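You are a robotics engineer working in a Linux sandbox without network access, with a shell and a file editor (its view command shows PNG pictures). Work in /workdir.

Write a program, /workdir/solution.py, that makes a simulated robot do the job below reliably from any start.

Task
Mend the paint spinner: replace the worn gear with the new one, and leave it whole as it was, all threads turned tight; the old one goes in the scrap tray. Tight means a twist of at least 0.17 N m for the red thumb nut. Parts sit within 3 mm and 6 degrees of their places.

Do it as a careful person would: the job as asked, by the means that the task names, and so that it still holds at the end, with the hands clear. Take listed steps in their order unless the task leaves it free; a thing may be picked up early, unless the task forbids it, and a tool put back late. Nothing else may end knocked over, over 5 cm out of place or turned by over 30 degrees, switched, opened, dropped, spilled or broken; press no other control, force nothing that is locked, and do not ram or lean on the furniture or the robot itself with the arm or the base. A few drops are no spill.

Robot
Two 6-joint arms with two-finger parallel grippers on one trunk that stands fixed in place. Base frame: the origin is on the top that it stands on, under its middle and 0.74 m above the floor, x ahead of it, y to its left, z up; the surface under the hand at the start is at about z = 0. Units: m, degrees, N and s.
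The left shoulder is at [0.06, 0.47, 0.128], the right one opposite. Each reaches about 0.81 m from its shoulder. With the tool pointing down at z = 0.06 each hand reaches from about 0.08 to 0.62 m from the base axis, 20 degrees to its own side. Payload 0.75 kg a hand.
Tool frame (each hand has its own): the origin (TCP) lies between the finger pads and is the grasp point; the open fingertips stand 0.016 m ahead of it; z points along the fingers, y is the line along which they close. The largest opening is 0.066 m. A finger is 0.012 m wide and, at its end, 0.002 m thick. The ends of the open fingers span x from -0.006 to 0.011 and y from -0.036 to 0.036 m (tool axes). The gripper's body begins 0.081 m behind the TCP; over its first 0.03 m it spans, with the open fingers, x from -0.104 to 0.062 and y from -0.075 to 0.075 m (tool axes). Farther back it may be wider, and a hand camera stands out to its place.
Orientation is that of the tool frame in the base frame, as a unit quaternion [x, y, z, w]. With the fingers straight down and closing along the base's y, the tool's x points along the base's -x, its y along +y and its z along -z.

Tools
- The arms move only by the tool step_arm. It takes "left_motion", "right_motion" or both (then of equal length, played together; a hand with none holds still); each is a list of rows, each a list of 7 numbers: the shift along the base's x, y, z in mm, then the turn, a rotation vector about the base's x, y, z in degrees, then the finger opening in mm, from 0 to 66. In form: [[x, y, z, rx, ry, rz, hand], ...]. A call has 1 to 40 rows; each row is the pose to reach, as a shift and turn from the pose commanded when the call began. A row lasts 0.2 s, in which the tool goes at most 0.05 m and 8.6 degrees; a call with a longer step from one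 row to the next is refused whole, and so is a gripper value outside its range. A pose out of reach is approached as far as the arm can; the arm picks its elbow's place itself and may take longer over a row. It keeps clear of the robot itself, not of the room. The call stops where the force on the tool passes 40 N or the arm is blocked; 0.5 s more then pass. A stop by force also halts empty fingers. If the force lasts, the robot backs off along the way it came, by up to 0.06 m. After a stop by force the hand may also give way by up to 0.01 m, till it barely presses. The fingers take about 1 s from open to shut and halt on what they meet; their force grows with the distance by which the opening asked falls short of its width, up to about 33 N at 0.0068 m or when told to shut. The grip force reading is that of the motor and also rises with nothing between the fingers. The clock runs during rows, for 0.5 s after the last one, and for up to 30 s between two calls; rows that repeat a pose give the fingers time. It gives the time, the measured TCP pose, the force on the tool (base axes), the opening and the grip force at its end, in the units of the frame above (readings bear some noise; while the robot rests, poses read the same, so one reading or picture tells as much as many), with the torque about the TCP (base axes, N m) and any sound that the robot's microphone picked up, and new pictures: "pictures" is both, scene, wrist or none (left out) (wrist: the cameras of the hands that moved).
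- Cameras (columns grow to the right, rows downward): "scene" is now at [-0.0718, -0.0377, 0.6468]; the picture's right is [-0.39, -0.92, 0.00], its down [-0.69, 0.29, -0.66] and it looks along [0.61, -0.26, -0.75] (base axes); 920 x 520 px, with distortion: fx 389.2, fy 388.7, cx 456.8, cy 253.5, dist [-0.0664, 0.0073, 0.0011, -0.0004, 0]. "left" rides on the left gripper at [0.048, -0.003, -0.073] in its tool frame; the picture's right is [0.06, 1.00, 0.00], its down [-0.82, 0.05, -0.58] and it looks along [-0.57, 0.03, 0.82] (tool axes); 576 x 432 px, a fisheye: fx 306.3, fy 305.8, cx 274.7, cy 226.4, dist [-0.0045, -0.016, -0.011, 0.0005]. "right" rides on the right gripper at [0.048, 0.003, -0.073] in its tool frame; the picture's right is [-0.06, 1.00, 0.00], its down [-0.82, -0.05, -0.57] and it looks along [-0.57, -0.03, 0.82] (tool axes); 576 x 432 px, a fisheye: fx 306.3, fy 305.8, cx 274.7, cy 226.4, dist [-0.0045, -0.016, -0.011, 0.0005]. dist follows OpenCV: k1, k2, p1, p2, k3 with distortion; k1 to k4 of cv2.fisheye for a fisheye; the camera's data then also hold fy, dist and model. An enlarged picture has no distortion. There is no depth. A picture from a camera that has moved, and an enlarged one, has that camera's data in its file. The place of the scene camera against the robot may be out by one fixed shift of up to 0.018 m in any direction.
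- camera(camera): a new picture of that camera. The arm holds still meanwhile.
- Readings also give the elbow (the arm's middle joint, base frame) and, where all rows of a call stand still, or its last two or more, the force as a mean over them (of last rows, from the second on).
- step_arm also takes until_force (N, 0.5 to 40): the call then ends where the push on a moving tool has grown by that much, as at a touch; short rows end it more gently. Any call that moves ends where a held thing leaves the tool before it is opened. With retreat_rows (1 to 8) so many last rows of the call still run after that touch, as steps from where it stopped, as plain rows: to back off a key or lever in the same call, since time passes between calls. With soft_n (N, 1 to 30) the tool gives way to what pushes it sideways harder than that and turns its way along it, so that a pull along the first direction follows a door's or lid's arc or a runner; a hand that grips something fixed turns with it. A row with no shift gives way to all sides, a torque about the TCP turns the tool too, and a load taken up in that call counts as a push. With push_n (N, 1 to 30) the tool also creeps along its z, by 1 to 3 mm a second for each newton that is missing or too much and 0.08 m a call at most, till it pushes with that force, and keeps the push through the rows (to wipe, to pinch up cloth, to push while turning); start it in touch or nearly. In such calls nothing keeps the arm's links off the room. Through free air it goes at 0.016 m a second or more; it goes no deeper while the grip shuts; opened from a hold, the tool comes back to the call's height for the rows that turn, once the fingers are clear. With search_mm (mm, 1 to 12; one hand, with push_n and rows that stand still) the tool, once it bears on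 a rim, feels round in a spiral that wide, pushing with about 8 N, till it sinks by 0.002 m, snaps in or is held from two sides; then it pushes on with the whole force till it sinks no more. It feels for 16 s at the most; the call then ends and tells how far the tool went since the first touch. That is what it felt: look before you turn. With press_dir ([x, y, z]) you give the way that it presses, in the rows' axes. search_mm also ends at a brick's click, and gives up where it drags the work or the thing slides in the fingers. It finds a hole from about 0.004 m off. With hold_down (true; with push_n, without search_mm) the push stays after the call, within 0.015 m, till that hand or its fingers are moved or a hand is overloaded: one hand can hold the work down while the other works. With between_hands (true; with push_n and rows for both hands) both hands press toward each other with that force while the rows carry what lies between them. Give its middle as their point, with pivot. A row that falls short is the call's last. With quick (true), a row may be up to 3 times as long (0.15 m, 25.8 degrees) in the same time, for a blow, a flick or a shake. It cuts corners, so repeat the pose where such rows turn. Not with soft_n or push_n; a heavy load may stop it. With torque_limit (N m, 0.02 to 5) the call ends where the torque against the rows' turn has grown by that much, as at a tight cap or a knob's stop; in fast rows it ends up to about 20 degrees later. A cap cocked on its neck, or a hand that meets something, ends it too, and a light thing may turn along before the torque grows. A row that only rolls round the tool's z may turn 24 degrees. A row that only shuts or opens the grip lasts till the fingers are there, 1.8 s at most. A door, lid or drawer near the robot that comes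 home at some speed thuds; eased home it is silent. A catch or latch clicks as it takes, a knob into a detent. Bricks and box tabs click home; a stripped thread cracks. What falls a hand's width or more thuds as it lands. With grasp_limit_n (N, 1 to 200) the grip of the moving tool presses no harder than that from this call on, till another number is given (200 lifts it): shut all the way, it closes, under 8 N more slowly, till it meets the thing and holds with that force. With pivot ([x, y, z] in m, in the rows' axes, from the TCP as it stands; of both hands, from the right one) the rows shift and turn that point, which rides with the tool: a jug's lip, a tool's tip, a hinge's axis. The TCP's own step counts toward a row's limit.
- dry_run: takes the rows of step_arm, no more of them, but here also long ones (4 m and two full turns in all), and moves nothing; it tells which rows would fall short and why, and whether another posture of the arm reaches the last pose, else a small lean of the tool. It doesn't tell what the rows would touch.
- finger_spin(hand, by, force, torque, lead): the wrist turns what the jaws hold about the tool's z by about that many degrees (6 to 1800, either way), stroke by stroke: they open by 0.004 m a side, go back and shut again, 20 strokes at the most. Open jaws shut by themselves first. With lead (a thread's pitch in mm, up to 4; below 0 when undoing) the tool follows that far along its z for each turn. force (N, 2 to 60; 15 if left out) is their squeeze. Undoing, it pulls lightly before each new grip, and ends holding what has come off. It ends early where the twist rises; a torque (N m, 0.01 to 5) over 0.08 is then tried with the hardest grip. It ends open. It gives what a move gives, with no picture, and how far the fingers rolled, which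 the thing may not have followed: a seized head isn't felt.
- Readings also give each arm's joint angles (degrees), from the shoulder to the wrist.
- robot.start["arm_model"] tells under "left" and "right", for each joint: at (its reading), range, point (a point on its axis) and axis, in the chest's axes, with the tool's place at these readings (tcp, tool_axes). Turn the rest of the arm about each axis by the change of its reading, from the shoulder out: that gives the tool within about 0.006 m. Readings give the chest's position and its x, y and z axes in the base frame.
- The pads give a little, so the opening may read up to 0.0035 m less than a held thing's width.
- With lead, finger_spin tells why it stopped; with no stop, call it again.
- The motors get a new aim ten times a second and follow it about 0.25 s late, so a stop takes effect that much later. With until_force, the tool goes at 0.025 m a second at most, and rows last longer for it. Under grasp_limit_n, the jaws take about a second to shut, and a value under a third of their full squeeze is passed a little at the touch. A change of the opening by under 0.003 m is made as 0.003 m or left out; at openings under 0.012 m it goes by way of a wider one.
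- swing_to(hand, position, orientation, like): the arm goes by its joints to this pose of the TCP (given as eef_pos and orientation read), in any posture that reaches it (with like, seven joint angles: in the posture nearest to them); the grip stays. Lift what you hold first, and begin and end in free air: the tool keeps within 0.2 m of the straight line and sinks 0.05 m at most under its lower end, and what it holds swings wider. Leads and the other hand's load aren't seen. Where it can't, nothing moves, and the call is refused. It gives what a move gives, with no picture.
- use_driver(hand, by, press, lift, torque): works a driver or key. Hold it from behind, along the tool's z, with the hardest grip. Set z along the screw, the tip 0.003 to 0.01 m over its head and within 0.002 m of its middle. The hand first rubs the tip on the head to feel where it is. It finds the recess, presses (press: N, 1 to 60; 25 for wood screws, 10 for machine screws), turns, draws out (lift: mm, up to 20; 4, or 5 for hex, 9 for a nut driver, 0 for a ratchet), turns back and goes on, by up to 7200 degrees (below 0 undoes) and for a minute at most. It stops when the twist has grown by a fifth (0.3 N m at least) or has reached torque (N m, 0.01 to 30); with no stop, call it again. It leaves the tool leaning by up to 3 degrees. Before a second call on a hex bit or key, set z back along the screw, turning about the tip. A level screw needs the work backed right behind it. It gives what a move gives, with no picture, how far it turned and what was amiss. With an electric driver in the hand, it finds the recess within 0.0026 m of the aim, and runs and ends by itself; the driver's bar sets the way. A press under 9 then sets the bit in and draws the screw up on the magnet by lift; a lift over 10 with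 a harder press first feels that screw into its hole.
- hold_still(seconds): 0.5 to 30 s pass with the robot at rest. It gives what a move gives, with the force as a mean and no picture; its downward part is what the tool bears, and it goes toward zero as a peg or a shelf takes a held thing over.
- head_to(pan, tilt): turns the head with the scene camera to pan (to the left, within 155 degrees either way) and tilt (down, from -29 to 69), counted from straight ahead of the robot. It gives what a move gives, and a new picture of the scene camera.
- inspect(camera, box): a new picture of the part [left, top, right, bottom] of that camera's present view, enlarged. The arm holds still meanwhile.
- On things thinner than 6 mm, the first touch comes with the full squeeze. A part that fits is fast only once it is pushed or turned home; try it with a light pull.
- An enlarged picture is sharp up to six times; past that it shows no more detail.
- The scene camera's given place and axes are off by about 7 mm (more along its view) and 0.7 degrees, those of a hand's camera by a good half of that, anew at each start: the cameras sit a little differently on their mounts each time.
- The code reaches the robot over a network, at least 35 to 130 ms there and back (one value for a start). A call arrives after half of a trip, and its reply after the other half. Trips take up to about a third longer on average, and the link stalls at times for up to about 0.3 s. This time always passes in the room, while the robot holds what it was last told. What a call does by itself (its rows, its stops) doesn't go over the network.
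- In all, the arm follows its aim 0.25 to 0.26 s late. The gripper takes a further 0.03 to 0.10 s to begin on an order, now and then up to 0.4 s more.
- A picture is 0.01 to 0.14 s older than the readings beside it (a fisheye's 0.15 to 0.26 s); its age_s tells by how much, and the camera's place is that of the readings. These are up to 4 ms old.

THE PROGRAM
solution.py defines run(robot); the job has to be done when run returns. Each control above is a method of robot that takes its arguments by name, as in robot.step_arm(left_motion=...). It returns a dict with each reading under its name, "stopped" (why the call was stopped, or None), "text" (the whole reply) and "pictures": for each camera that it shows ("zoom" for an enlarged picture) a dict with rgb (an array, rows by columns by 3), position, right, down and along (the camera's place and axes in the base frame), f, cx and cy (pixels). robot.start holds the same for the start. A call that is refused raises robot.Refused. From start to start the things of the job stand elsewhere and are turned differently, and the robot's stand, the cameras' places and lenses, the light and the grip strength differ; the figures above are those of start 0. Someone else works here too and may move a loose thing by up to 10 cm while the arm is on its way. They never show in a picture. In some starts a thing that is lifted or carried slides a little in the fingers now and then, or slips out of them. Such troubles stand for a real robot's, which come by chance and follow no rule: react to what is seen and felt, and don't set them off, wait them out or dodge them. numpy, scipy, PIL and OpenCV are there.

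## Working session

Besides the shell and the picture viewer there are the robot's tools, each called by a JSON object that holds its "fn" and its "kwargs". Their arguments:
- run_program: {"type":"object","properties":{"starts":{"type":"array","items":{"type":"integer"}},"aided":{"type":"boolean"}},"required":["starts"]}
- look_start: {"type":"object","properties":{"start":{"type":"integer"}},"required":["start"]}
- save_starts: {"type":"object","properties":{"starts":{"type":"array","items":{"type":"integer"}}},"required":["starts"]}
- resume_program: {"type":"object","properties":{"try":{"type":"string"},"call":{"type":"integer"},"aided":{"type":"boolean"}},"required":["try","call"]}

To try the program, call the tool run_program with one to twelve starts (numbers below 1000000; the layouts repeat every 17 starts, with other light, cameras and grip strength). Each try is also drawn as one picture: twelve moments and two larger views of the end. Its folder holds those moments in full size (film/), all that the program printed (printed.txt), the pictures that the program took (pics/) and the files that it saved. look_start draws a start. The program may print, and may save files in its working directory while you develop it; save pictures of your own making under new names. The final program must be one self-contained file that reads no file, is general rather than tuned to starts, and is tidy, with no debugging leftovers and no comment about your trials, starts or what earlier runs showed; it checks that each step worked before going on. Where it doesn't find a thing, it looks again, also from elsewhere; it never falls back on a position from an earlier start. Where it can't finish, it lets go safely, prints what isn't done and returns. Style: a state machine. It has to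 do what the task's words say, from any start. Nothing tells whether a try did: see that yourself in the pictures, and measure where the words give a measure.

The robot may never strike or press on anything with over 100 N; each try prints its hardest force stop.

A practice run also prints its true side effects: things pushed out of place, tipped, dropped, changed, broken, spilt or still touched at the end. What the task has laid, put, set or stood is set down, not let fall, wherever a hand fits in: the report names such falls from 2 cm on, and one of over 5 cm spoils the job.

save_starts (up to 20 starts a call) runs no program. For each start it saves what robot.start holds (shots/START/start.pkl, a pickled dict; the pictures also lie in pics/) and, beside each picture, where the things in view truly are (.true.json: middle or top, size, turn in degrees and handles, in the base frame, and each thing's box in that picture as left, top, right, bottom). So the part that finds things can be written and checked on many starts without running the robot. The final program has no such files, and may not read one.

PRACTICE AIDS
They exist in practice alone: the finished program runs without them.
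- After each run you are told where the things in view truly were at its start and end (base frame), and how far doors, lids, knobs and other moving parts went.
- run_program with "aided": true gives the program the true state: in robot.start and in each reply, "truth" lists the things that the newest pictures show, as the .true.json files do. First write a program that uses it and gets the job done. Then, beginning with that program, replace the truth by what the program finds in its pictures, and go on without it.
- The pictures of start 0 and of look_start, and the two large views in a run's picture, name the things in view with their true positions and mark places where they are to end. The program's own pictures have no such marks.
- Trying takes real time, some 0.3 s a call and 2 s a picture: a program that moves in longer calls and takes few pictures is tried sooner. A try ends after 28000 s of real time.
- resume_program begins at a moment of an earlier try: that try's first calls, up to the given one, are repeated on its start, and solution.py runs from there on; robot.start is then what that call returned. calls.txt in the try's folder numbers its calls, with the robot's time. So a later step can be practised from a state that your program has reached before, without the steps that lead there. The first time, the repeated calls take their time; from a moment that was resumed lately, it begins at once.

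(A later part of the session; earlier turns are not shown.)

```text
truly, at the start (base frame, m): paint spinner base middle [0.308, -0.044, 0.049], turned -92.0 degrees; new gear middle [0.434, -0.018, 0.019], turned 69.0 degrees; grey platter middle [0.308, -0.044, 0.068], turned -92.0 degrees; red thumb nut middle [0.308, -0.044, 0.085], turned -92.0 degrees; spinner scrap top [0.334, -0.288, 0.012], turned -36.0 degrees; scrap tray middle [0.334, -0.288, 0.021], turned -36.0 degrees; brown work board middle [0.349, -0.056, 0.004], turned -89.0 degrees; leaflet middle [0.617, -0.047, 0.133], turned -90.0 degrees
truly, at the end (base frame, m): paint spinner base middle [0.306, -0.049, 0.049], turned -93.0 degrees; new gear middle [0.305, -0.082, 0.036], turned 110.0 degrees; orange gear bridge middle [0.306, -0.049, 0.053], turned -93.0 degrees; grey platter middle [0.306, -0.049, 0.068], turned -62.0 degrees; red thumb nut middle [0.306, -0.049, 0.085], turned -11.0 degrees; worn gear middle [0.334, -0.287, 0.023], turned -160.0 degrees; spinner scrap top [0.335, -0.288, 0.012], turned -36.0 degrees; scrap tray middle [0.335, -0.288, 0.021], turned -36.0 degrees
.1  98.7] e [ 1.42 -0.8   1.56  0.19  0.02  0.67] w 22.9 F [1.5, 2.2, -0.2] q7 142.1 tw 0.17
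[614 1018s]     roll [311.8 -48.   98.8] e [ 1.72 -0.7   1.69  0.15 -0.02  0.99] w 22.8 F [5.4, 6.4, -0.3] q7 153.8 tw 0.20
[615 1019s]     roll [312.  -48.1  98.9] e [ 1.92 -0.81  1.82  0.19  0.04  0.69] w 22.3 F [1.7, 2.8, -0.2] q7 166.0 tw 0.23
[616 1020s]     grip [311.6 -49.1  98.9] e [ 1.43 -1.81  1.79 -0.1   0.25  0.43] w 34.3 F [-0.9, -1.4, -1.3] q7 166.2 tw 0.09
[617 1024s]     roll [311.9 -49.1  99.3] e [ 1.82 -1.81  2.2  -0.15  0.07 -0.99] w 34.3 F [1.5, 3.3, 0.0] q7 -159.3 tw -0.07
[618 1025s]     grip [312.4 -48.9  99.1] e [ 2.23 -1.61  2.02  0.1   0.03 -0.52] w 23.6 F [-0.7, -1.6, 0.3] q7 -159.8 tw -0.15
[619 1026s]     roll [312.3 -48.9  99.1] e [ 2.22 -1.61  2.02  0.02  0.03  0.31] w 23.2 F [-0.1, -2.5, 0.0] q7 -157.6 tw 0.15
[620 1027s]     roll [312.3 -49.1  99.2] e [ 2.22 -1.81  2.16  0.07  0.03  0.8 ] w 22.3 F [-1.1, -1.3, 0.6] q7 -146.1 tw 0.31
[621 1027s]     roll [312.1 -49.1  99.2] e [ 2.02 -1.81  2.17  0.1   0.06  0.65] w 22.3 F [0.7, -1.7, 0.0] q7 -143.0 tw 0.30
[622 1028s]     roll [312.  -49.2  99.3] e [ 1.92 -1.91  2.27  0.02  0.08  0.75] w 22.3 F [-1.7, -3.4, -0.3] q7 -140.1 tw 0.34
[623 1029s]     roll [312.  -49.2  99.3] e [ 1.83 -1.91  2.27 -0.07  0.21  0.84] w 22.3 F [0.0, -1.4, 0.2] q7 -137.2 tw 0.38
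[624 1030s]     roll [311.8 -49.2  99.3] e [ 1.72 -1.91  2.28 -0.03  0.13  0.96] w 22.3 F [0.7, -1.3, -0.2] q7 -134.3 tw 0.43
[625 1031s]     roll [311.6 -49.1  99.2] e [ 1.52 -1.81  2.18 -0.1   0.16  1.08] w 22.3 F [-1.5, -3.8, 0.1] q7 -131.4 tw 0.39
[627 1033s]     grip [311.3 -50.1  99.6] e [-0.4  -1.01  0.37 -0.25  0.21 -0.24] w 44.2 F [-0.6, -1.5, -1.8] q7 -131.2 tw -0.03
[628 1034s]     move [311.2 -49.3 138.4] e [-0.48 -0.21  3.3  -0.02  0.22 -0.29] w 44.2 F [-1.4, -1.8, -0.9]
[629 1034s]   see platter m 0.95 [310.9 -50.3  59.2] tilt [0.1 0.2] yaw -92.5 d [ 0.3 -2.6  0.6] 0.2s
[630 1034s]   see red nut m 0.88 [311.6 -49.8  80. ] tilt [-0.3  0.4] yaw -87.9 d [ 0.5 -2.6 -1.3] 0.6s
The nut has taken a twist of 0.27 N m.
[630 1034s] STATE PUT_BACK  real 4327
[631 1040s]     move [312.  -47.8 137.6] e [-0.34  0.1   2.54  0.11  0.14  0.45] w 44.2 F [-2.7, -5.4, -1.9]
[632 1040s]   see platter m 0.65 [310.8 -50.9  58.5] tilt [ 0.3 -0. ] yaw -92.6 d [-0.2 -0.6 -0.7] 2.1s
[632 1040s] STATE LEAVE  real 4343
[633 1047s]     move [ 290.5 -458.8  231.3] e [ 0.52  1.18  1.32  0.09  0.22 -0.06] w 44.2 F [1.9, 2.4, 0.8]
The spinner is mended.

start 26: the program ran to its end; ended at 906 s after 610 calls; force stops 0; side effects: none; picture: runs/021_start26/film.png
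truly, at the start (base frame, m): paint spinner base middle [0.377, 0.034, 0.049], turned -76.0 degrees; new gear middle [0.352, -0.132, 0.019], turned 94.0 degrees; grey platter middle [0.377, 0.034, 0.068], turned -76.0 degrees; red thumb nut middle [0.377, 0.034, 0.085], turned -76.0 degrees; spinner scrap top [0.249, -0.232, 0.012], turned -21.0 degrees; brown work board middle [0.328, -0.039, 0.004], turned -94.0 degrees; scrap tray middle [0.249, -0.232, 0.021], turned -21.0 degrees; leaflet middle [0.617, -0.047, 0.133], turned -90.0 degrees
truly, at the end (base frame, m): paint spinner base middle [0.374, 0.039, 0.049], turned -84.0 degrees; new gear middle [0.378, 0.006, 0.036], turned 145.0 degrees; orange gear bridge middle [0.374, 0.039, 0.053], turned -84.0 degrees; grey platter middle [0.375, 0.039, 0.068], turned 6.0 degrees; red thumb nut middle [0.374, 0.039, 0.085], turned 4.0 degrees; worn gear middle [0.254, -0.236, 0.023], turned -142.0 degrees; spinner scrap top [0.249, -0.232, 0.012], turned -21.0 degrees; scrap tray middle [0.249, -0.232, 0.021], turned -21.0 degrees; brown work board middle [0.328, -0.039, 0.004], turned -94.0 degrees
587 871s]     roll [270.5 -17.4  98.8] e [-0.8   0.21  0.82 -0.19  0.12  1.09] w 22.4 F [0.7, 0.1, 0.2] q7 136.0 tw 0.47
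[588 872s]     roll [270.4 -17.1  98.9] e [-0.9   0.51  0.93 -0.05  0.07  1.04] w 22.6 F [1.2, 1.3, 0.0] q7 139.1 tw 0.47
[589 872s]     roll [270.3 -16.6  99. ] e [-1.01  1.02  1.06  0.01 -0.08  0.92] w 22.8 F [3.1, 6.8, -0.3] q7 142.3 tw 0.44
[591 874s]     grip [269.9 -16.8  99.3] e [-0.4  -0.2   0.29 -0.09  0.07 -0.25] w 44.8 F [2.2, 3.8, -1.4] q7 142.5 tw 0.03
[592 876s]     move [269.5 -14.8 138.8] e [-0.85  1.79  3.08  0.25 -0.06 -0.14] w 44.8 F [2.3, 4.3, 1.0]
[593 876s]   see platter m 1.00 [272.4 -20.3  59.4] tilt [-0.1 -0.1] yaw -86.6 d [ 1.  -2.3 -0.2] 0.2s
[594 876s]   see red nut m 0.90 [272.1 -20.   79.9] tilt [-0.  -0.2] yaw -85.7 d [ 0.4 -3.  -1.9] 0.6s
The nut has taken a twist of 0.31 N m.
[594 876s] STATE PUT_BACK  real 3970
[595 882s]     move [271.9 -18.5 139.8] e [-1.47 -0.29  4.1   0.35 -0.23 -0.38] w 44.8 F [-1.6, -1.9, -0.8]
[596 882s]   see platter m 1.00 [271.9 -21.2  59.4] tilt [-0.  0.] yaw -86.6 d [-0.5 -0.9 -0. ] 0.1s
[597 884s]     move [262.3 -33.8 137.7] e [-1.06  0.36  4.22  0.31 -0.15  0.03] w 53.8 F [2.2, 3.7, 0.8]
[598 887s]     settle [270.3 -21.1 105.1] e [-1.4  -0.12  1.44 -0.02 -0.11 -0.07] w 53.8 F [4.1, 8.4, -1.4]
[599 887s]   see platter m 0.96 [272.  -20.6  59.4] tilt [ 0. -0.] yaw -86.5 d [ 0.1  0.6 -0. ] 0.2s
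[600 889s]     press [268.2 -22.1  86.5] e [-3.1  -0.13 -0.64 -0.29  0.48 -0.28] w 53.8 F [-4.6, -7.9, -1.5]
[602 891s]     grip [269.8 -23.4  86.7] e [ 1.61 -1.32  0.19 -0.14  0.07 -0.26] w 31.3 F [0.0, -2.4, -0.1] q7 10.7 tw 0.18
[603 895s]     press [352.3  41.   85.8] e [-26.95  11.53  -0.69  -0.23   1.57   2.25] w 31.4 F [-17.3, -16.8, 0.3]
[604 896s]     press [379.   34.7  85.6] e [-29.63  18.16  -0.87   0.16   1.54   2.82] w 31.4 F [-15.7, -9.9, -0.5]
[606 898s]     grip [379.   34.5  86. ] e [ 0.02 -0.21  0.38 -0.28  0.24 -0.06] w 53.4 F [0.1, -0.6, -2.0] q7 -3.2 tw 0.10
[607 900s]     move [378.2  34.5 141.4] e [-0.79 -0.15  5.69  0.56 -0.08  0.05] w 53.4 F [6.5, 8.2, 3.3]
[607 900s] STATE PUT_BACK  real 4080
[608 901s]     move [372.4  21.9 137.3] e [-0.46 -0.69  4.1   0.48 -0.15  0.01] w 53.4 F [2.5, 3.0, 0.9]
[609 901s]   see platter m 0.99 [380.   36.1  59.1] tilt [ 0. -0.] yaw -84.4 d [-0.3 -1.7  0.7] 0.1s
[609 901s] STATE LEAVE  real 4084
[610 906s]     move [ 289.7 -458.6  233.3] e [-0.42  1.24  3.26 -0.06 -0.36 -0.35] w 53.4 F [-0.6, 0.5, 0.0]
The spinner is mended.

start 27: the program ran to its end; ended at 713 s after 497 calls; force stops 0; side effects: none; picture: runs/021_start27/film.png
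truly, at the start (base frame, m): paint spinner base middle [0.271, -0.068, 0.049], turned -88.0 degrees; new gear middle [0.429, -0.192, 0.019], turned -115.0 degrees; grey platter middle [0.271, -0.068, 0.068], turned -88.0 degrees; red thumb nut middle [0.271, -0.068, 0.085], turned -88.0 degrees; spinner scrap top [0.363, -0.376, 0.012], turned -87.0 degrees; scrap tray middle [0.363, -0.376, 0.021], turned -87.0 degrees; brown work board middle [0.328, -0.103, 0.004], turned -87.0 degrees; leaflet middle [0.623, -0.054, 0.133], turned -91.0 degrees
truly, at the end (base frame, m): paint spinner base middle [0.273, -0.07, 0.049], turned -91.0 degrees; new gear middle [0.273, -0.104, 0.036], turned -59.0 degrees; orange gear bridge middle [0.273, -0.07, 0.053], turned -91.0 degrees; grey platter middle [0.273, -0.07, 0.068], turned -61.0 degrees; red thumb nut middle [0.273, -0.07, 0.085], turned -61.0 degrees; worn gear middle [0.361, -0.378, 0.023], turned -166.0 degrees; spinner scrap top [0.364, -0.376, 0.012], turned -87.0 degrees; scrap tray middle [0.364, -0.376, 0.021], turned -87.0 degrees; brown work board middle [0.328, -0.103, 0.004], turned -87.0 degrees
687s]     grip [268.4 -67.3  98.3] e [-0.29 -0.11 -0.29 -0.09  0.01  0.08] w 34.2 F [2.3, 4.1, -0.8] q7 166.5 tw 0.11
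[478 691s]     roll [268.5 -67.1  98.6] e [-0.19  0.09  0.01 -0.02 -0.01 -1.11] w 34.2 F [1.3, 3.5, -1.2] q7 -158.8 tw -0.10
[479 692s]     grip [268.3 -67.8  98.6] e [-0.39 -0.6   0.02 -0.16  0.07 -0.53] w 23.6 F [0.0, 1.6, -1.3] q7 -159.4 tw -0.19
[480 692s]     roll [268.5 -67.6  98.6] e [-0.19 -0.41  0.02 -0.13 -0.06  0.18] w 23.2 F [-1.0, -3.3, -0.1] q7 -157.1 tw 0.12
[481 693s]     roll [268.6 -67.7  98.6] e [-0.09 -0.5   0.06 -0.12  0.03  0.75] w 22.4 F [-0.1, -1.3, -0.4] q7 -145.7 tw 0.28
[482 694s]     roll [268.6 -67.8  98.7] e [-0.09 -0.6   0.17 -0.27  0.11  0.81] w 22.4 F [1.4, 0.0, -0.7] q7 -142.8 tw 0.29
[483 695s]     roll [268.2 -68.2  98.6] e [-0.49 -1.01  0.07 -0.27 -0.01  1.02] w 22.4 F [-1.3, -4.8, 0.0] q7 -139.9 tw 0.32
[484 696s]     roll [268.3 -68.1  98.6] e [-0.39 -0.91  0.08 -0.18 -0.    0.76] w 22.4 F [2.1, 3.0, 0.4] q7 -136.7 tw 0.31
[485 696s]     roll [268.2 -68.1  98.6] e [-0.49 -0.91  0.09 -0.19 -0.01  1.1 ] w 22.4 F [3.6, 5.1, -0.3] q7 -134.0 tw 0.39
[486 697s]     roll [268.3 -68.1  98.6] e [-0.39 -0.91  0.1  -0.21 -0.03  1.11] w 22.4 F [2.0, 1.5, 0.4] q7 -131.0 tw 0.39
[487 698s]     roll [268.2 -68.2  98.6] e [-0.49 -1.01  0.1  -0.23 -0.04  1.  ] w 22.4 F [-1.2, -1.9, -0.2] q7 -127.9 tw 0.47
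[488 699s]     roll [268.4 -68.1  98.6] e [-0.29 -0.91  0.11 -0.13 -0.04  1.36] w 22.4 F [2.1, 2.5, -0.7] q7 -125.3 tw 0.47
[489 699s]     roll [268.4 -68.2  98.6] e [-0.29 -1.01  0.12 -0.15 -0.05  1.38] w 22.4 F [0.2, -0.3, -0.8] q7 -122.3 tw 0.51
[491 701s]     grip [268.7 -68.4  98.7] e [ 0.3  -0.2   0.09 -0.12 -0.12 -0.11] w 44.4 F [2.4, 5.6, -0.7] q7 -122.1 tw -0.01
[492 703s]     move [268.6 -69.4 135.6] e [ 0.22 -1.16  1.21 -0.1  -0.21 -0.01] w 44.4 F [1.6, 1.9, 0.5]
[493 703s]   see platter m 1.00 [268.  -68.1  58.2] tilt [-0.1  0. ] yaw -89.9 d [0.3 0.4 0.1] 0.2s
[494 703s]   see red nut m 0.90 [268.  -67.8  79.1] tilt [-0.1 -0.2] yaw -87.6 d [-0.1 -0.3 -0.8] 0.3s
The nut has taken a twist of 0.33 N m.
[494 703s] STATE PUT_BACK  real 3384
[495 708s]     move [268.1 -65.2 135.9] e [-1.01  0.6   1.5  -0.41  0.08  0.07] w 44.4 F [-1.0, 1.2, -1.5]
[496 708s]   see platter m 0.99 [268.2 -66.8  58. ] tilt [-0.1 -0.2] yaw -89.9 d [ 0.2  1.3 -0.3] 0.2s
[496 708s] STATE LEAVE  real 3396
[497 713s]     move [ 289.3 -459.9  228.7] e [-0.73  0.4  -1.34 -0.07  0.38 -0.21] w 44.4 F [-0.2, 0.0, -0.9]
The spinner is mended.

start 28: the program ran to its end; ended at 777 s after 576 calls; force stops 0; side effects: none; picture: runs/021_start28/film.png
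truly, at the start (base frame, m): paint spinner base middle [0.361, 0.011, 0.049], turned -115.0 degrees; new gear middle [0.336, -0.131, 0.019], turned 173.0 degrees; grey platter middle [0.361, 0.011, 0.068], turned -115.0 degrees; red thumb nut middle [0.361, 0.011, 0.085], turned -115.0 degrees; spinner scrap top [0.304, -0.275, 0.012], turned 174.0 degrees; scrap tray middle [0.304, -0.275, 0.021], turned 174.0 degrees; brown work board middle [0.347, -0.029, 0.004], turned -91.0 degrees; leaflet middle [0.624, -0.05, 0.133], turned -92.0 degrees
truly, at the end (base frame, m): paint spinner base middle [0.363, 0.012, 0.049], turned -118.0 degrees; new gear middle [0.347, -0.018, 0.036], turned 178.0 degrees; orange gear bridge middle [0.363, 0.012, 0.053], turned -119.0 degrees; grey platter middle [0.363, 0.012, 0.068], turned -28.0 degrees; red thumb nut middle [0.363, 0.012, 0.085], turned -81.0 degrees; worn gear middle [0.305, -0.275, 0.023], turned -145.0 degrees; spinner scrap top [0.304, -0.275, 0.012], turned 174.0 degrees; scrap tray middle [0.304, -0.275, 0.021], turned 174.0 degrees; brown work board middle [0.347, -0.029, 0.004], turned -91.0 degrees
8] q7 123.9 tw 0.43
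[553 743s]     roll [269.2  -5.1  97.8] e [-0.38  0.31  0.84  0.02  0.16  1.47] w 22.5 F [0.9, 2.6, -0.3] q7 126.5 tw 0.39
[555 745s]     grip [268.2  -5.8  99.2] e [-1.01 -0.69  1.41 -0.24  0.28 -0.13] w 44.5 F [-3.3, -6.1, -3.3] q7 126.6 tw -0.01
[556 746s]     move [268.8  -4.4 135.3] e [-0.38  0.69  1.95  0.23  0.17 -0.16] w 44.5 F [1.5, 2.2, 0.0]
[557 746s]   see platter m 1.00 [269.8  -7.4  57.1] tilt [0.3 0.2] yaw -116.3 d [-1.4 -1.3  0.3] 0.1s
[558 746s]   see red nut m 0.93 [270.5  -5.9  77.7] tilt [ 0.2 -0.1] yaw -115.3 d [-0.3  0.2 -1.5] 0.3s
The nut has taken a twist of 0.26 N m.
[558 746s] STATE PUT_BACK  real 3612
[559 752s]     move [271.4  -3.9 134.3] e [ 0.19  1.01  1.01 -0.07  0.12  0.34] w 44.5 F [0.5, 2.0, -0.8]
[560 752s]   see platter m 1.00 [270.8  -6.5  56.8] tilt [0. 0.] yaw -116.2 d [ 1.   0.9 -0.3] 0.1s
[561 754s]     move [266.6 -12.7 134. ] e [ 0.05  0.84  1.4   0.22 -0.02  0.14] w 53.5 F [2.6, 4.7, 0.3]
[562 757s]     settle [271.2  -5.6 100.6] e [-0.3  -0.52 -0.48 -0.31  0.22  0.09] w 53.5 F [0.6, 2.0, -2.5]
[563 757s]   see platter m 0.99 [270.5  -6.7  56.7] tilt [0. 0.] yaw -116.3 d [-0.3 -0.2 -0.1] 0.2s
[564 758s]     press [270.9  -5.1  87.2] e [-0.21  1.    2.73  0.33 -0.08 -0.03] w 53.5 F [-0.8, -2.0, 1.3]
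[565 759s]     press [270.9  -5.3  83.7] e [-0.05  1.12  2.98  0.45 -0.01 -0.04] w 53.5 F [-1.2, -0.9, 2.9]
[567 762s]     grip [270.7  -6.3  83.6] e [-0.13 -0.98 -0.14 -0.31  0.09  0.01] w 31.4 F [-1.3, -1.7, -0.1] q7 7.5 tw 0.04
[568 764s]     press [328.   34.2  82.6] e [-27.81  11.59  -1.08  -0.29   1.57   2.8 ] w 31.6 F [-16.2, -16.0, -0.8]
[569 766s]     press [349.7  28.9  82.8] e [-34.43  18.83  -0.95   0.26   1.78   3.15] w 31.6 F [-13.5, -7.7, 0.4]
[570 767s]     press [359.   23.9  82.8] e [-31.87  21.35  -0.93   0.93   1.58   2.59] w 31.6 F [3.6, 20.9, 0.2]
[572 769s]     grip [358.9  23.7  82.9] e [-0.09 -0.21  0.1   0.05 -0.1  -0.02] w 53.8 F [4.5, 6.4, -0.8] q7 -4.0 tw -0.01
[573 770s]     move [357.6  24.2 135.8] e [-1.43  0.29  2.51  0.3   0.16  0.09] w 53.8 F [3.0, 6.7, 1.0]
[573 770s] STATE PUT_BACK  real 3715
[574 772s]     move [353.6  14.1 135.3] e [-1.47  0.12  2.97  0.17  0.21  0.31] w 53.8 F [-3.3, -7.6, -2.3]
[575 772s]   see platter m 1.00 [357.7  21.9  56.7] tilt [0.  0.1] yaw -117.0 d [-0.4 -2.2  0.8] 0.2s
[575 772s] STATE LEAVE  real 3719
[576 776s]     move [ 290.  -459.6  231.7] e [-0.06  0.46  1.72  0.02 -0.08 -0.14] w 53.8 F [1.6, -1.0, 1.8]
The spinner is mended.

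start 29: the program ran to its end; ended at 822 s after 560 calls; force stops 0; side effects: none; picture: runs/021_start29/film.png
truly, at the start (base frame, m): paint spinner base middle [0.301, -0.031, 0.049], turned -61.0 degrees; new gear middle [0.338, -0.251, 0.019], turned -6.0 degrees; orange gear bridge middle [0.301, -0.031, 0.053], turned -61.0 degrees; grey platter middle [0.301, -0.031, 0.068], turned -61.0 degrees; red thumb nut middle [0.301, -0.031, 0.085], turned -61.0 degrees; worn gear middle [0.317, -0.06, 0.036], turned -61.0 degrees; spinner scrap top [0.348, -0.362, 0.012], turned -89.0 degrees; scrap tray middle [0.348, -0.362, 0.021], turned -89.0 degrees; brown work board middle [0.325, -0.088, 0.004], turned -89.0 degrees; leaflet middle [0.606, -0.089, 0.133], turned -89.0 degrees
truly, at the end (base frame, m): paint spinner base middle [0.301, -0.031, 0.049], turned -61.0 degrees; new gear middle [0.317, -0.061, 0.036], turned 55.0 degrees; orange gear bridge middle [0.3, -0.031, 0.053], turned -61.0 degrees; grey platter middle [0.3, -0.031, 0.068], turned -1.0 degrees; red thumb nut middle [0.301, -0.031, 0.085], turned -52.0 degrees; worn gear middle [0.351, -0.361, 0.023], turned -163.0 degrees; spinner scrap top [0.348, -0.362, 0.012], turned -89.0 degrees; scrap tray middle [0.348, -0.362, 0.021], turned -89.0 degrees; brown work board middle [0.325, -0.088, 0.004], turned -89.0 degrees
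w 0.09
[540 794s]     roll [300.2 -35.9 100.7] e [0.07 1.4  1.67 0.36 0.14 0.64] w 23.1 F [4.5, 7.9, 0.3] q7 142.2 tw 0.14
[541 795s]     roll [300.6 -35.7 100.7] e [0.47 1.6  1.7  0.42 0.05 0.63] w 22.7 F [3.2, 3.7, 0.2] q7 154.3 tw 0.14
[542 796s]     roll [300.6 -36.4 100.8] e [ 0.49  0.91  1.78  0.26 -0.09  0.51] w 22.4 F [0.5, -1.1, 0.2] q7 166.5 tw 0.21
[543 796s]     grip [300.1 -36.1 100.8] e [-0.03  1.2   1.84  0.38  0.13  0.26] w 34.3 F [3.0, 6.0, -0.3] q7 166.6 tw 0.09
[544 800s]     roll [300.6 -37.1 101.6] e [ 0.49  0.2   2.59  0.11  0.03 -0.75] w 34.3 F [-1.2, -0.9, -2.2] q7 -159.3 tw -0.08
[545 801s]     grip [300.8 -37.1 101.7] e [ 0.71  0.2   2.72  0.04 -0.12 -0.39] w 23.3 F [0.1, -0.3, -0.4] q7 -159.6 tw -0.19
[546 802s]     roll [301.  -36.8 101.6] e [ 0.89  0.5   2.6   0.14 -0.01  0.54] w 23.1 F [2.3, 3.1, -1.0] q7 -157.6 tw 0.09
[547 803s]     roll [301.2 -36.8 101.6] e [ 1.09  0.51  2.63  0.24 -0.21  0.79] w 22.4 F [-2.2, -5.9, 0.2] q7 -145.8 tw 0.21
[548 804s]     roll [301.  -36.9 101.6] e [ 0.9   0.41  2.66  0.13 -0.2   0.84] w 22.2 F [-0.6, -1.4, 0.6] q7 -142.8 tw 0.24
[549 805s]     roll [301.  -36.9 101.7] e [ 0.9   0.41  2.76  0.14 -0.16  1.03] w 22.2 F [-0.2, -2.0, 0.1] q7 -140.0 tw 0.27
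[550 805s]     roll [300.9 -37.  101.7] e [ 0.81  0.31  2.79  0.04 -0.15  0.88] w 22.2 F [-0.7, -1.0, 0.4] q7 -136.9 tw 0.36
[551 806s]     roll [300.8 -37.  101.7] e [ 0.71  0.3   2.79  0.06 -0.11  0.86] w 22.2 F [-0.5, -2.0, -0.4] q7 -133.9 tw 0.37
[552 807s]     roll [300.7 -37.  101.7] e [ 0.6   0.3   2.79  0.08 -0.06  1.2 ] w 22.4 F [-0.2, -0.4, 0.3] q7 -131.2 tw 0.38
[554 809s]     grip [300.9 -38.4 102. ] e [ 0.2  -1.41  0.34 -0.24  0.09 -0.12] w 44.4 F [-2.3, -4.4, -4.3] q7 -131.2 tw 0.04
[555 811s]     move [301.2 -36.1 139.2] e [ 0.45  0.94  4.41  0.46 -0.21 -0.16] w 44.4 F [3.4, 8.1, 1.0]
[556 811s]   see platter m 1.00 [300.3 -37.   58.4] tilt [-0.  -0.1] yaw -62.2 d [ 0.1  0.5 -0. ] 0.2s
[557 811s]   see red nut m 0.92 [300.7 -37.3  79.1] tilt [-0.2 -0. ] yaw -59.8 d [ 0.5  0.3 -1.8] 0.3s
The nut has taken a twist of 0.27 N m.
[557 811s] STATE PUT_BACK  real 3796
[558 817s]     move [300.4 -34.3 139. ] e [-1.01  0.62  4.16  0.31  0.45  0.19] w 44.4 F [0.8, 2.6, 0.4]
[559 817s]   see platter m 1.00 [300.1 -36.8  58.3] tilt [ 0.  -0.1] yaw -62.2 d [-0.2  0.2 -0. ] 0.1s
[559 817s] STATE LEAVE  real 3809
[560 822s]     move [ 289.4 -459.5  233.9] e [-0.54  0.39  3.95  0.31  0.14 -0.08] w 44.4 F [0.6, 0.6, -0.2]
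The spinner is mended.

start 30: the program ran to its end; ended at 882 s after 602 calls; force stops 0; side effects: none; picture: runs/021_start30/film.png
truly, at the start (base frame, m): paint spinner base middle [0.378, -0.043, 0.049], turned -103.0 degrees; new gear middle [0.38, -0.246, 0.019], turned -66.0 degrees; grey platter middle [0.378, -0.043, 0.068], turned -103.0 degrees; red thumb nut middle [0.378, -0.043, 0.085], turned -103.0 degrees; spinner scrap top [0.356, -0.371, 0.012], turned -91.0 degrees; scrap tray middle [0.356, -0.371, 0.021], turned -91.0 degrees; brown work board middle [0.342, -0.095, 0.004], turned -91.0 degrees; leaflet middle [0.617, -0.047, 0.133], turned -90.0 degrees
truly, at the end (base frame, m): paint spinner base middle [0.371, -0.049, 0.049], turned -104.0 degrees; new gear middle [0.362, -0.081, 0.036], turned -22.0 degrees; orange gear bridge middle [0.371, -0.048, 0.053], turned -105.0 degrees; grey platter middle [0.371, -0.048, 0.068], turned -74.0 degrees; red thumb nut middle [0.371, -0.049, 0.085], turned -74.0 degrees; worn gear middle [0.357, -0.369, 0.023], turned -176.0 degrees; spinner scrap top [0.356, -0.371, 0.012], turned -91.0 degrees; scrap tray middle [0.356, -0.371, 0.021], turned -91.0 degrees; brown work board middle [0.342, -0.095, 0.004], turned -91.0 degrees
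s]     roll [358.1 -75.8  97.8] e [-0.59 -0.82 -0.22 -0.31  0.37  0.83] w 22.3 F [1.4, 2.7, 0.5] q7 -130.8 tw 0.35
[580 852s]     roll [358.2 -75.7  97.9] e [-0.5  -0.71 -0.21 -0.15  0.22  0.97] w 22.3 F [3.0, 2.6, 1.6] q7 -128.0 tw 0.37
[581 853s]     roll [358.2 -75.7  97.9] e [-0.49 -0.71 -0.19 -0.21  0.19  1.1 ] w 22.3 F [3.3, 2.1, 1.0] q7 -125.1 tw 0.38
[582 854s]     roll [358.3 -75.6  97.8] e [-0.4  -0.62 -0.2  -0.16  0.28  1.  ] w 22.3 F [3.0, 3.4, 0.5] q7 -122.0 tw 0.45
[584 857s]     grip [358.4 -75.5  97.9] e [ 0.1   0.1   0.    0.11 -0.12  0.  ] w 44.3 F [1.0, 0.4, 0.5] q7 -122.0 tw 0.02
[585 858s]     move [356.2 -77.7 135.1] e [-2.1  -2.05  0.84 -0.46  0.34 -0.08] w 44.3 F [-4.7, -5.9, -2.5]
[586 858s]   see platter m 1.00 [359.5 -74.4  58.6] tilt [-0.  -0.2] yaw -103.2 d [-0.1  0.5  0.1] 0.1s
[587 858s]   see red nut m 0.91 [359.4 -75.   79.2] tilt [-0.1 -0. ] yaw -99.5 d [-0.1 -0.2 -0.6] 0.3s
The nut has taken a twist of 0.27 N m.
[587 858s] STATE PUT_BACK  real 3747
[588 863s]     move [360.3 -73.2 132.2] e [-0.65 -0.51 -2.12 -0.43  0.45 -0.08] w 44.3 F [3.0, 4.5, 1.0]
[589 863s]   see platter m 1.00 [359.3 -75.4  58.4] tilt [ 0.  -0.1] yaw -103.2 d [-0.2 -1.  -0.2] 0.1s
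[590 865s]     move [360.  -73.4 132.5] e [-0.84  0.09 -1.83 -0.41  0.55 -0.26] w 53.3 F [4.4, 5.6, 0.5]
[591 868s]     settle [360.6 -72.8 103.2] e [-0.94 -0.34  0.76 -0.21  0.25 -0.29] w 53.3 F [-1.2, -0.5, -0.3]
[592 868s]   see platter m 1.00 [359.  -75.9  58.4] tilt [0.1 0.1] yaw -103.2 d [-0.3 -0.5 -0.1] 0.1s
[593 869s]     press [360.3 -73.1  85. ] e [-0.57  0.26 -0.88 -0.12  0.19  0.  ] w 53.3 F [-2.3, -2.6, 1.2]
[595 871s]     grip [359.6 -75.1  84.6] e [-0.69 -2.01 -0.39 -0.51  0.26 -0.01] w 31.3 F [0.8, 0.5, -0.7] q7 0.2 tw -0.00
[596 873s]     press [377.7 -51.7  83.9] e [-6.72 -6.08 -1.12 -1.71  1.32  0.15] w 31.3 F [-17.3, -22.3, 4.3]
[598 875s]     grip [377.7 -51.7  83.9] e [ 0.    0.    0.01 -0.15  0.05  0.05] w 53.3 F [3.8, 5.2, 1.7] q7 -0.0 tw -0.02
[599 876s]     move [378.1 -50.1 133. ] e [ 0.43  1.6  -1.33  0.08  0.11  0.05] w 53.3 F [7.6, 9.5, 1.8]
[599 876s] STATE PUT_BACK  real 3811
[600 877s]     move [379.5 -49.  134. ] e [-0.13  0.39 -0.28  0.02 -0.04  0.25] w 53.3 F [3.1, 3.6, 0.9]
[601 877s]   see platter m 1.00 [376.6 -53.6  58.8] tilt [0.  0.1] yaw -103.3 d [-0.  -0.5  1.1] 0.1s
[601 877s] STATE LEAVE  real 3815
[602 882s]     move [ 290.6 -459.9  228.9] e [ 0.39 -0.13 -1.08 -0.18  0.26  0.15] w 53.3 F [2.1, 0.3, 1.0]
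The spinner is mended.
```

```bash
cd /workdir; cp -r src src_021; for d in runs/021_start*; do echo == $d; grep -n -v '^\[' $d/printed.txt | grep -v -E 'mended|twist of' | cut -c1-200; done; sed -n '/STATE PUT_BACK/,$p' runs/021_start24/printed.txt | cut -c1-170 | head -40
```

```text
== runs/021_start18
== runs/021_start19
359:PICK: the platter is not where it should be
== runs/021_start20
562:PUT_BACK: the spinner does not slide
581:PUT_BACK: the spinner does not slide
== runs/021_start21
435:FIT: the red nut missed its pin
== runs/021_start23
329:PICK: the bridge is not where it should be
451:FIT: the hand does not come to rest on its mark
== runs/021_start24
577:PUT_BACK: the arm fell short
596:PUT_BACK: the arm fell short
609:PUT_BACK: the platter is nowhere to be seen
621:PUT_BACK: the platter is nowhere to be seen
633:PUT_BACK: the platter is nowhere to be seen
643:PUT_BACK: the platter is nowhere to be seen
655:PUT_BACK: the platter is nowhere to be seen
667:PUT_BACK: the platter is nowhere to be seen
679:PUT_BACK: the platter is nowhere to be seen
683:Not done: put the spinner back.
== runs/021_start25
236:PICK: the new gear is not where it should be
265:FIT: the spinner is not where it should be
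420:PICK: the spinner is nowhere to be seen
440:PICK: the spinner is nowhere to be seen
== runs/021_start26
264:PICK: the new gear is not where it should be
300:FIT: the new gear missed its pin
== runs/021_start27
== runs/021_start28
315:FIT: the black gear does not sit right
== runs/021_start29
232:PICK: the new gear is not where it should be
== runs/021_start30
486:FIT: the hand does not come to rest on its mark
[533 710s] STATE PUT_BACK  real 3471
[534 715s]     move [272.   -4.6 139.4] e [-0.29 -0.01  6.19  0.48 -0.05 -0.19] w 44.5 F [-1.0, -1.6, -1.2]
[535 715s]   see platter m 1.00 [271.7  -5.9  55.6] tilt [ 0.  -0.2] yaw -112.6 d [ 0.4  0.9 -0.2] 0.1s
[536 717s]     move [264.2 -18.3 137.4] e [-0.04  0.85  6.21  0.63 -0.16  0.06] w 53.6 F [1.1, 4.8, 0.6]
[537 720s]     settle [271.4  -6.2 104.6] e [-0.39 -0.57  4.73  0.12  0.1   0.05] w 53.6 F [-0.8, -3.5, -1.6]
[538 720s]   see platter m 0.96 [271.9  -7.   56.3] tilt [-0.2 -0.1] yaw -112.7 d [ 0.2 -1.1  0.6] 0.2s
[539 722s]     press [271.2  -5.9  85.8] e [-0.05  0.75  1.8   0.32  0.12 -0.05] w 53.6 F [-1.9, -4.8, 1.8]
[540 722s]     press [271.7  -5.   84.4] e [ 0.48  1.85  3.21  0.66 -0.11 -0.07] w 53.6 F [0.7, 0.6, 3.0]
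[541 723s]     press [271.4  -5.7  81.9] e [ 0.25  1.27  2.11  0.58 -0.05  0.01] w 53.6 F [-0.9, -1.3, 0.0]
[543 725s]     grip [272.3  -5.6  81.9] e [ 0.9   0.1  -0.03 -0.03 -0.17  0.04] w 31.3 F [2.4, 3.9, -0.2] q7 6.6 tw 0.01
[544 729s]     press [330.   52.9  81.2] e [-24.87   5.94  -0.66  -0.7    1.22   2.19] w 31.5 F [-18.6, -21.6, 2.2]
[545 730s]     press [345.7  57.4  81.1] e [-35.46  16.02  -0.84  -0.16   1.36   2.92] w 31.5 F [-17.4, -15.3, 0.2]
[546 731s]     press [347.   56.5  81.8] e [0. 0. 0. 0. 0. 0.] w 31.5 F [-1.0, 19.0, -0.9]
PUT_BACK: the arm fell short
[546 731s] STATE RECOVER  real 3568
[548 733s]     grip [398.   30.4 101.1] e [ 50.97 -26.05  19.21   1.15  -2.59  -4.24] w 53.4 F [-0.1, -1.1, -3.7] q7 -4.9 tw 0.09
[549 734s]     move [398.7  33.5 162.8] e [ 51.7  -23.03  29.66   2.53  -3.27  -4.27] w 53.4 F [7.2, 10.0, 3.3]
[550 735s] STATE PUT_BACK  real 3588
[551 737s]     move [272.7  -4.7 133.3] e [ 0.03  0.28  0.17  0.12 -0.29 -0.17] w 53.4 F [-1.6, -3.0, -2.0]
[552 737s]   see platter m 0.18 [269.  -10.4  57.9] tilt [ 1.2 -0.2] yaw -111.6 d [-2.8 -3.4  1.6] 2.2s
[553 744s]     move [ 291.3 -460.6  229. ] e [ 1.33 -0.72 -1.03 -0.06 -0.05 -0.52] w 53.4 F [0.0, -1.1, -1.8]
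[555 750s]     move [396.1   7.7 130.1] e [-2.55 -0.16 -0.25 -0.12 -0.19  0.29] w 53.4 F [-3.3, -4.9, -2.6]
[556 750s]   see platter m 0.99 [399.   21.6  56.4] tilt [-0.1 -0.2] yaw -115.6 d [-10.3  -1.4   0.1] 0.5s
[557 752s]     move [372.8 -10.6 123.8] e [-0.57  0.9   4.71  0.52 -0.31  0.05] w 53.4 F [0.5, 3.5, 1.2]
[558 756s]     settle [395.   17.2 100.5] e [-0.74 -0.18  1.62  0.06 -0.13 -0.08] w 53.4 F [-0.4, -0.5, -1.1]
[559 756s]   see platter m 0.87 [398.9  20.8  57.1] tilt [-0.2 -0.3] yaw -115.9 d [-0.1 -0.7  0.7] 0.1s
[560 757s]     press [394.7  17.6  83.2] e [-0.43  1.04  0.12  0.21 -0.18  0.19] w 53.4 F [0.5, -0.8, 2.7]
[561 758s]     press [395.2  18.   81.4] e [ 0.05  1.48 -0.55  0.31 -0.36  0.25] w 53.4 F [-0.4, -0.3, 2.5]
[563 760s]     grip [397.   17.3  81.9] e [ 1.77 -0.64  0.43  0.23 -0.13 -0.1 ] w 30.9 F [1.8, 0.9, -0.4] q7 11.2 tw -0.01
[564 763s]     press [462.4  80.2  81.1] e [-16.4    8.81  -0.32  -0.18   0.83   1.36] w 30.8 F [-18.1, -18.2, 5.0]
[565 764s]     press [469.4  81.4  80. ] e [-28.04  19.26  -1.47   0.24   0.99   2.5 ] w 30.8 F [-18.3, -14.3, 3.0]
[566 765s]     press [470.2  81.1  80.3] e [0. 0. 0. 0. 0. 0.] w 30.8 F [-1.5, 12.0, 0.8]
PUT_BACK: the arm fell short
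[566 765s] STATE RECOVER  real 3723
[568 767s]     grip [484.3  72.   83.3] e [14.06 -9.11  2.98  0.05 -0.31 -0.73] w 53.6 F [-6.9, -0.1, -6.4] q7 -7.9 tw -0.09
[569 769s]     move [517.6  49.9 158.4] e [ 47.37 -31.12  25.23   1.62  -2.57  -3.64] w 52.9 F [7.5, 6.8, 1.6]
[570 770s] STATE PUT_BACK  real 3763
[571 772s]     move [391.    9.3 132.3] e [ 0.84  1.26  1.16  0.46 -0.26  0.16] w 52.9 F [3.1, 3.6, 1.0]
[572 772s]   see platter m 0.20 [399.5  18.   58.5] tilt [ 2.1 -0.5] yaw -108.9 d [ 0.5 -2.8  1.3] 2.1s
[573 779s]     move [ 291.5 -458.9  229.1] e [ 1.5   0.99 -0.95  0.28 -0.17 -0.07] w 52.9 F [1.3, 1.0, 0.7]
```

```bash
cd /workdir; for d in runs/021_start*; do echo == $d; awk '/STATE/{on=($0 ~ /DRAW_NEAR|PUT_BACK/)} on && /grip/{g=!g; print; next} on && g && /press/{print}' $d/printed.txt | cut -c1-130 | sed 's/    */ /' | head -24; done
```

```text
== runs/021_start18
[30 42s] grip [402.9 -30.8  80.5] e [ 0.3   0.4  -0.61  0.04 -0.11  0.1 ] w 31.1 F [3.6, 6.2, 1.3] q7 -0.2 tw -0.02
[31 44s] press [357.8 -76.3  80.5] e [ 6.11  0.82 -0.6   0.57 -1.   -0.76] w 30.7 F [13.9, 14.5, 0.8]
[33 46s] grip [360.1 -77.7  80.9] e [ 2.31 -1.4   0.39 -0.18 -0.46  0.12] w 52.5 F [1.7, 0.8, 0.4] q7 1.9 tw 0.11
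[563 818s] grip [358.8 -74.   83.4] e [ 0.87 -2.09  0.04 -0.24  0.27  0.01] w 30.7 F [-0.4, 0.0, -0.2] q7 0.7 tw -0.01
[564 821s] press [395.9 -32.1  83. ] e [-8.61 -3.72 -0.41 -1.38  1.4   0.2 ] w 30.7 F [-18.7, -20.8, 2.2]
[565 822s] press [403.  -25.8  83.2] e [-11.52   0.44  -0.2   -1.27   1.7    0.47] w 30.7 F [-19.3, -19.3, 1.6]
[567 824s] grip [401.8 -25.9  83.9] e [-1.21 -0.1   0.72  0.06  0.41  0.23] w 52.5 F [-5.0, -5.7, -3.3] q7 -0.8 tw -0.03
== runs/021_start19
== runs/021_start20
[30 44s] grip [398.  -32.1  85.7] e [ 0.79 -1.11  0.4  -0.05  0.11 -0.1 ] w 31.4 F [4.3, 6.0, -0.9] q7 0.2 tw -0.03
[31 48s] press [319.8 -53.6  85.6] e [17.73 -6.81  0.3   0.43 -1.29 -1.55] w 31.0 F [11.9, 8.4, 0.5]
[32 49s] press [310.1 -53.2  86. ] e [ 25.71 -11.96   0.73  -0.05  -1.28  -2.38] w 31.0 F [15.8, 10.1, -0.2]
[33 50s] press [301.9 -49.1  85.7] e [ 25.47 -13.21   0.44  -0.58  -0.93  -2.6 ] w 31.0 F [3.4, -13.3, 0.0]
[35 52s] grip [301.9 -49.6  85.7] e [ 0.   -0.5   0.   -0.15  0.06 -0.05] w 52.8 F [0.0, 0.3, -1.7] q7 11.9 tw -0.06
[526 750s] grip [306.9 -45.7  88.6] e [-0.09  1.79  2.49  0.21  0.1  -0.1 ] w 31.4 F [-0.2, -0.9, -0.2] q7 8.3 tw 0.01
[527 753s] press [370.6 -12.1  87.3] e [-31.92  16.82   1.16  -0.23   1.82   2.5 ] w 31.4 F [-19.3, -14.5, 0.8]
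[528 754s] press [396.2 -14.1  87.7] e [-38.89  29.59   1.58   0.67   1.91   3.56] w 31.4 F [-19.3, -8.5, 1.2]
[529 755s] press [418.3 -34.9  87.5] e [-23.75  21.94   1.38   1.18   1.23   2.46] w 31.7 F [6.7, 19.2, -0.5]
[530 757s] press [418.7 -36.4  87.7] e [-7.94 13.12  1.54  1.32  0.05  1.  ] w 31.4 F [14.8, 20.8, -1.9]
[531 758s] press [417.5 -40.7  87.8] e [ 7.21  0.05  1.72  0.8  -0.82 -0.57] w 31.4 F [16.5, 17.8, -1.6]
[533 760s] grip [416.9 -41.2  87.8] e [-0.6  -0.5  -0.   -0.05  0.1   0.  ] w 53.5 F [-1.8, -3.0, -1.8] q7 -1.2 tw 0.04
[546 774s] grip [414.3 -44.2  85. ] e [ 2.19 -1.61  0.22 -0.15 -0.19 -0.17] w 31.4 F [3.6, 3.0, 0.1] q7 -2.2 tw 0.11
[547 776s] press [414.7 -44.   84.6] e [ 14.16 -18.75  -0.12  -1.32   0.01  -1.77] w 31.4 F [-10.1, -21.3, 1.4]
[548 777s] press [413.4 -32.2  84.5] e [ 24.61 -24.5   -0.28  -1.38  -0.29  -2.59] w 31.4 F [-7.6, -21.7, 0.2]
[549 778s] press [413.2 -31.9  84.7] e [ 34.96 -29.93  -0.05  -1.08  -1.03  -3.57] w 31.4 F [18.2, 5.0, 1.0]
[550 779s] press [386.7 -11.9  85. ] e [ 19.05 -15.22   0.24  -0.85  -0.89  -1.65] w 31.4 F [7.3, 4.3, -6.1]
[551 780s] press [373.8  -3.5  84.9] e [-9.68  7.98  0.11  0.26  0.25  0.6 ] w 31.4 F [7.4, 17.3, -1.0]
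[553 782s] grip [373.6  -3.4  85. ] e [-0.21  0.1   0.09  0.25  0.    0.01] w 53.5 F [2.0, 4.4, -0.7] q7 2.8 tw -0.08
[565 796s] grip [373.9  -3.2  84.3] e [ 0.1   1.7   1.69  0.3  -0.1   0.1 ] w 31.4 F [4.2, 6.4, 1.6] q7 -0.3 tw 0.01
[566 797s] press [373.5  -4.   84.4] e [-29.09  25.19   1.86   1.36   0.82   2.86] w 31.7 F [1.7, 16.9, 0.8]
[567 799s] press [400.7 -23.9  84. ] e [-31.37  29.12   1.38   1.72   1.22   3.81] w 31.7 F [-6.4, 4.6, 4.2]
[569 801s] grip [404.5 -25.9  84.1] e [ 3.87 -2.02  0.09  0.32 -0.05 -0.51] w 53.5 F [4.6, 5.5, 0.7] q7 -8.9 tw -0.10
== runs/021_start21
[30 45s] grip [332.4 -28.   85. ] e [ 0.6  -0.8  -0.3  -0.15 -0.21 -0.  ] w 31.5 F [-1.2, -0.6, -0.2] q7 -0.0 tw 0.02
[31 46s] press [321.5 -46.9  85.4] e [-0.55  5.25  0.03  0.68 -0.54  0.43] w 31.5 F [10.0, 18.9, -1.2]
[33 48s] grip [321.4 -47.   85.3] e [-0.1  -0.1  -0.11  0.15 -0.05  0.  ] w 53.4 F [3.3, 5.8, 0.1] q7 -0.6 tw -0.00
[564 806s] grip [325.4 -56.2  85.4] e [ 0.3  -0.8   0.21 -0.16  0.05 -0.16] w 31.5 F [-1.6, -1.5, -0.9] q7 -1.1 tw 0.00
[565 807s] press [334.5 -37.9  84.9] e [  1.82 -11.34  -0.34  -1.82   0.98  -0.79] w 31.5 F [-11.9, -24.7, 2.5]
[566 808s] press [338.2 -26.8  84.8] e [  6.59 -11.55  -0.45  -1.82   0.71  -0.95] w 31.5 F [-11.5, -24.5, 0.5]
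[568 810s] grip [338.2 -27.1  85.7] e [-0.   -0.3   0.92 -0.21  0.15 -0.1 ] w 53.4 F [-5.2, -6.6, -3.4] q7 0.5 tw -0.05
== runs/021_start23
== runs/021_start24
[31 45s] grip [354.6  42.1  80.1] e [ 1.42  0.1  -0.    0.12 -0.2  -0.02] w 30.9 F [0.6, 1.4, 0.2] q7 -0.2 tw 0.00
[32 48s] press [282.   -7.1  80.1] e [14.36 -3.61  0.04  0.38 -0.85 -1.62] w 30.6 F [12.1, 15.7, -1.2]
[33 49s] press [280.3  -8.6  80.2] e [25.87 -8.79  0.07  0.37 -0.87 -2.56] w 30.6 F [13.1, 10.7, -0.5]
[34 50s] press [278.5  -9.1  80.6] e [ 35.64 -14.43   0.48  -0.2   -1.09  -3.37] w 30.6 F [8.3, -8.2, -0.3]
[35 51s] press [267.3  -4.1  80.5] e [ 34.32 -15.41   0.36  -0.58  -0.89  -3.55] w 30.6 F [4.6, -18.0, -0.6]
[37 53s] grip [268.1  -4.2  80.3] e [ 0.73 -0.07 -0.16  0.05  0.14  0.02] w 52.5 F [2.7, 5.4, -0.4] q7 12.3 tw 0.05
[543 725s] grip [272.3  -5.6  81.9] e [ 0.9   0.1  -0.03 -0.03 -0.17  0.04] w 31.3 F [2.4, 3.9, -0.2] q7 6.6 tw 0.01
[544 729s] press [330.   52.9  81.2] e [-24.87   5.94  -0.66  -0.7    1.22   2.19] w 31.5 F [-18.6, -21.6, 2.2]
[545 730s] press [345.7  57.4  81.1] e [-35.46  16.02  -0.84  -0.16   1.36   2.92] w 31.5 F [-17.4, -15.3, 0.2]
[546 731s] press [347.   56.5  81.8] e [0. 0. 0. 0. 0. 0.] w 31.5 F [-1.0, 19.0, -0.9]
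[560 757s] press [394.7  17.6  83.2] e [-0.43  1.04  0.12  0.21 -0.18  0.19] w 53.4 F [0.5, -0.8, 2.7]
[561 758s] press [395.2  18.   81.4] e [ 0.05  1.48 -0.55  0.31 -0.36  0.25] w 53.4 F [-0.4, -0.3, 2.5]
[563 760s] grip [397.   17.3  81.9] e [ 1.77 -0.64  0.43  0.23 -0.13 -0.1 ] w 30.9 F [1.8, 0.9, -0.4] q7 11.2 tw -0.01
== runs/021_start25
== runs/021_start26
[29 42s] grip [381.3  29.3  85.2] e [ 0.2  -0.9  -0.7  -0.25 -0.02 -0.02] w 30.7 F [2.0, 3.6, 0.2] q7 -0.0 tw -0.01
[30 46s] press [295.3 -29.5  85.2] e [14.19 -4.97 -0.71  0.06 -0.51 -1.79] w 30.6 F [11.7, 12.3, 0.1]
[31 47s] press [289.7 -30.4  85.7] e [22.92 -9.85 -0.25 -0.22 -0.9  -2.53] w 30.6 F [13.2, 10.0, -0.4]
[32 48s] press [289.  -31.2  85.8] e [ 31.05 -15.67  -0.14  -0.48  -0.86  -3.48] w 30.6 F [6.4, -11.4, -0.6]
[33 49s] press [289.2 -30.7  85.5] e [ 39.42 -21.11  -0.43  -1.14  -0.96  -3.97] w 30.7 F [4.9, -19.0, 2.4]
[34 50s] press [272.1 -18.2  85.2] e [ 30.72 -14.4   -0.71  -1.04  -0.85  -3.02] w 30.7 F [2.4, -10.9, 0.9]
[36 53s] grip [267.3 -15.7  85.3] e [-4.8   2.53  0.09  0.09  0.13  0.7 ] w 52.7 F [0.6, 0.1, 0.3] q7 14.9 tw 0.03
[602 891s] grip [269.8 -23.4  86.7] e [ 1.61 -1.32  0.19 -0.14  0.07 -0.26] w 31.3 F [0.0, -2.4, -0.1] q7 10.7 tw 0.18
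[603 895s] press [352.3  41.   85.8] e [-26.95  11.53  -0.69  -0.23   1.57   2.25] w 31.4 F [-17.3, -16.8, 0.3]
[604 896s] press [379.   34.7  85.6] e [-29.63  18.16  -0.87   0.16   1.54   2.82] w 31.4 F [-15.7, -9.9, -0.5]
[606 898s] grip [379.   34.5  86. ] e [ 0.02 -0.21  0.38 -0.28  0.24 -0.06] w 53.4 F [0.1, -0.6, -2.0] q7 -3.2 tw 0.10
== runs/021_start27
== runs/021_start28
[30 44s] grip [355.9  21.8  81.7] e [-0.2 -0.  -0.  -0.   0.  -0. ] w 31.4 F [0.2, 0.2, 0.0] q7 -0.2 tw 0.00
[31 46s] press [293.5 -13.8  81.8] e [17.29 -6.31  0.1   0.2  -0.78 -1.91] w 31.4 F [12.1, 13.4, -1.5]
[32 48s] press [286.2 -12.6  82.4] e [ 27.83 -11.34   0.65  -0.28  -1.25  -2.87] w 31.4 F [14.2, 8.8, -0.8]
[33 49s] press [284.3 -12.5  82.8] e [ 36.64 -16.46   1.11  -0.58  -1.6   -3.26] w 31.4 F [5.7, -13.3, 0.5]
[34 50s] press [270.8  -4.5  82.7] e [ 32.06 -13.73   1.    -0.78  -1.1   -2.83] w 31.4 F [4.7, -13.5, -0.1]
[36 51s] grip [271.7  -4.4  82.2] e [ 0.93  0.13 -0.56  0.07  0.17 -0.25] w 53.3 F [2.0, 6.8, -0.4] q7 11.7 tw -0.15
[567 762s] grip [270.7  -6.3  83.6] e [-0.13 -0.98 -0.14 -0.31  0.09  0.01] w 31.4 F [-1.3, -1.7, -0.1] q7 7.5 tw 0.04
[568 764s] press [328.   34.2  82.6] e [-27.81  11.59  -1.08  -0.29   1.57   2.8 ] w 31.6 F [-16.2, -16.0, -0.8]
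[569 766s] press [349.7  28.9  82.8] e [-34.43  18.83  -0.95   0.26   1.78   3.15] w 31.6 F [-13.5, -7.7, 0.4]
[570 767s] press [359.   23.9  82.8] e [-31.87  21.35  -0.93   0.93   1.58   2.59] w 31.6 F [3.6, 20.9, 0.2]
[572 769s] grip [358.9  23.7  82.9] e [-0.09 -0.21  0.1   0.05 -0.1  -0.02] w 53.8 F [4.5, 6.4, -0.8] q7 -4.0 tw -0.01
== runs/021_start29
== runs/021_start30
[29 41s] grip [384.4 -46.7  85.5] e [-0.   -0.51  0.59 -0.1   0.21 -0.01] w 31.3 F [-0.1, -0.8, 1.3] q7 0.1 tw -0.04
[30 43s] press [359.8 -74.8  85.5] e [ 5.53  0.88  0.62  0.95 -0.8  -0.13] w 31.3 F [15.5, 16.5, -2.4]
[32 45s] grip [359.1 -75.5  85.6] e [-0.79 -0.7   0.11 -0.31  0.1   0.1 ] w 53.3 F [-0.9, -0.4, -1.9] q7 0.6 tw 0.02
[595 871s] grip [359.6 -75.1  84.6] e [-0.69 -2.01 -0.39 -0.51  0.26 -0.01] w 31.3 F [0.8, 0.5, -0.7] q7 0.2 tw -0.00
[596 873s] press [377.7 -51.7  83.9] e [-6.72 -6.08 -1.12 -1.71  1.32  0.15] w 31.3 F [-17.3, -22.3, 4.3]
[598 875s] grip [377.7 -51.7  83.9] e [ 0.    0.    0.01 -0.15  0.05  0.05] w 53.3 F [3.8, 5.2, 1.7] q7 -0.0 tw -0.02
```

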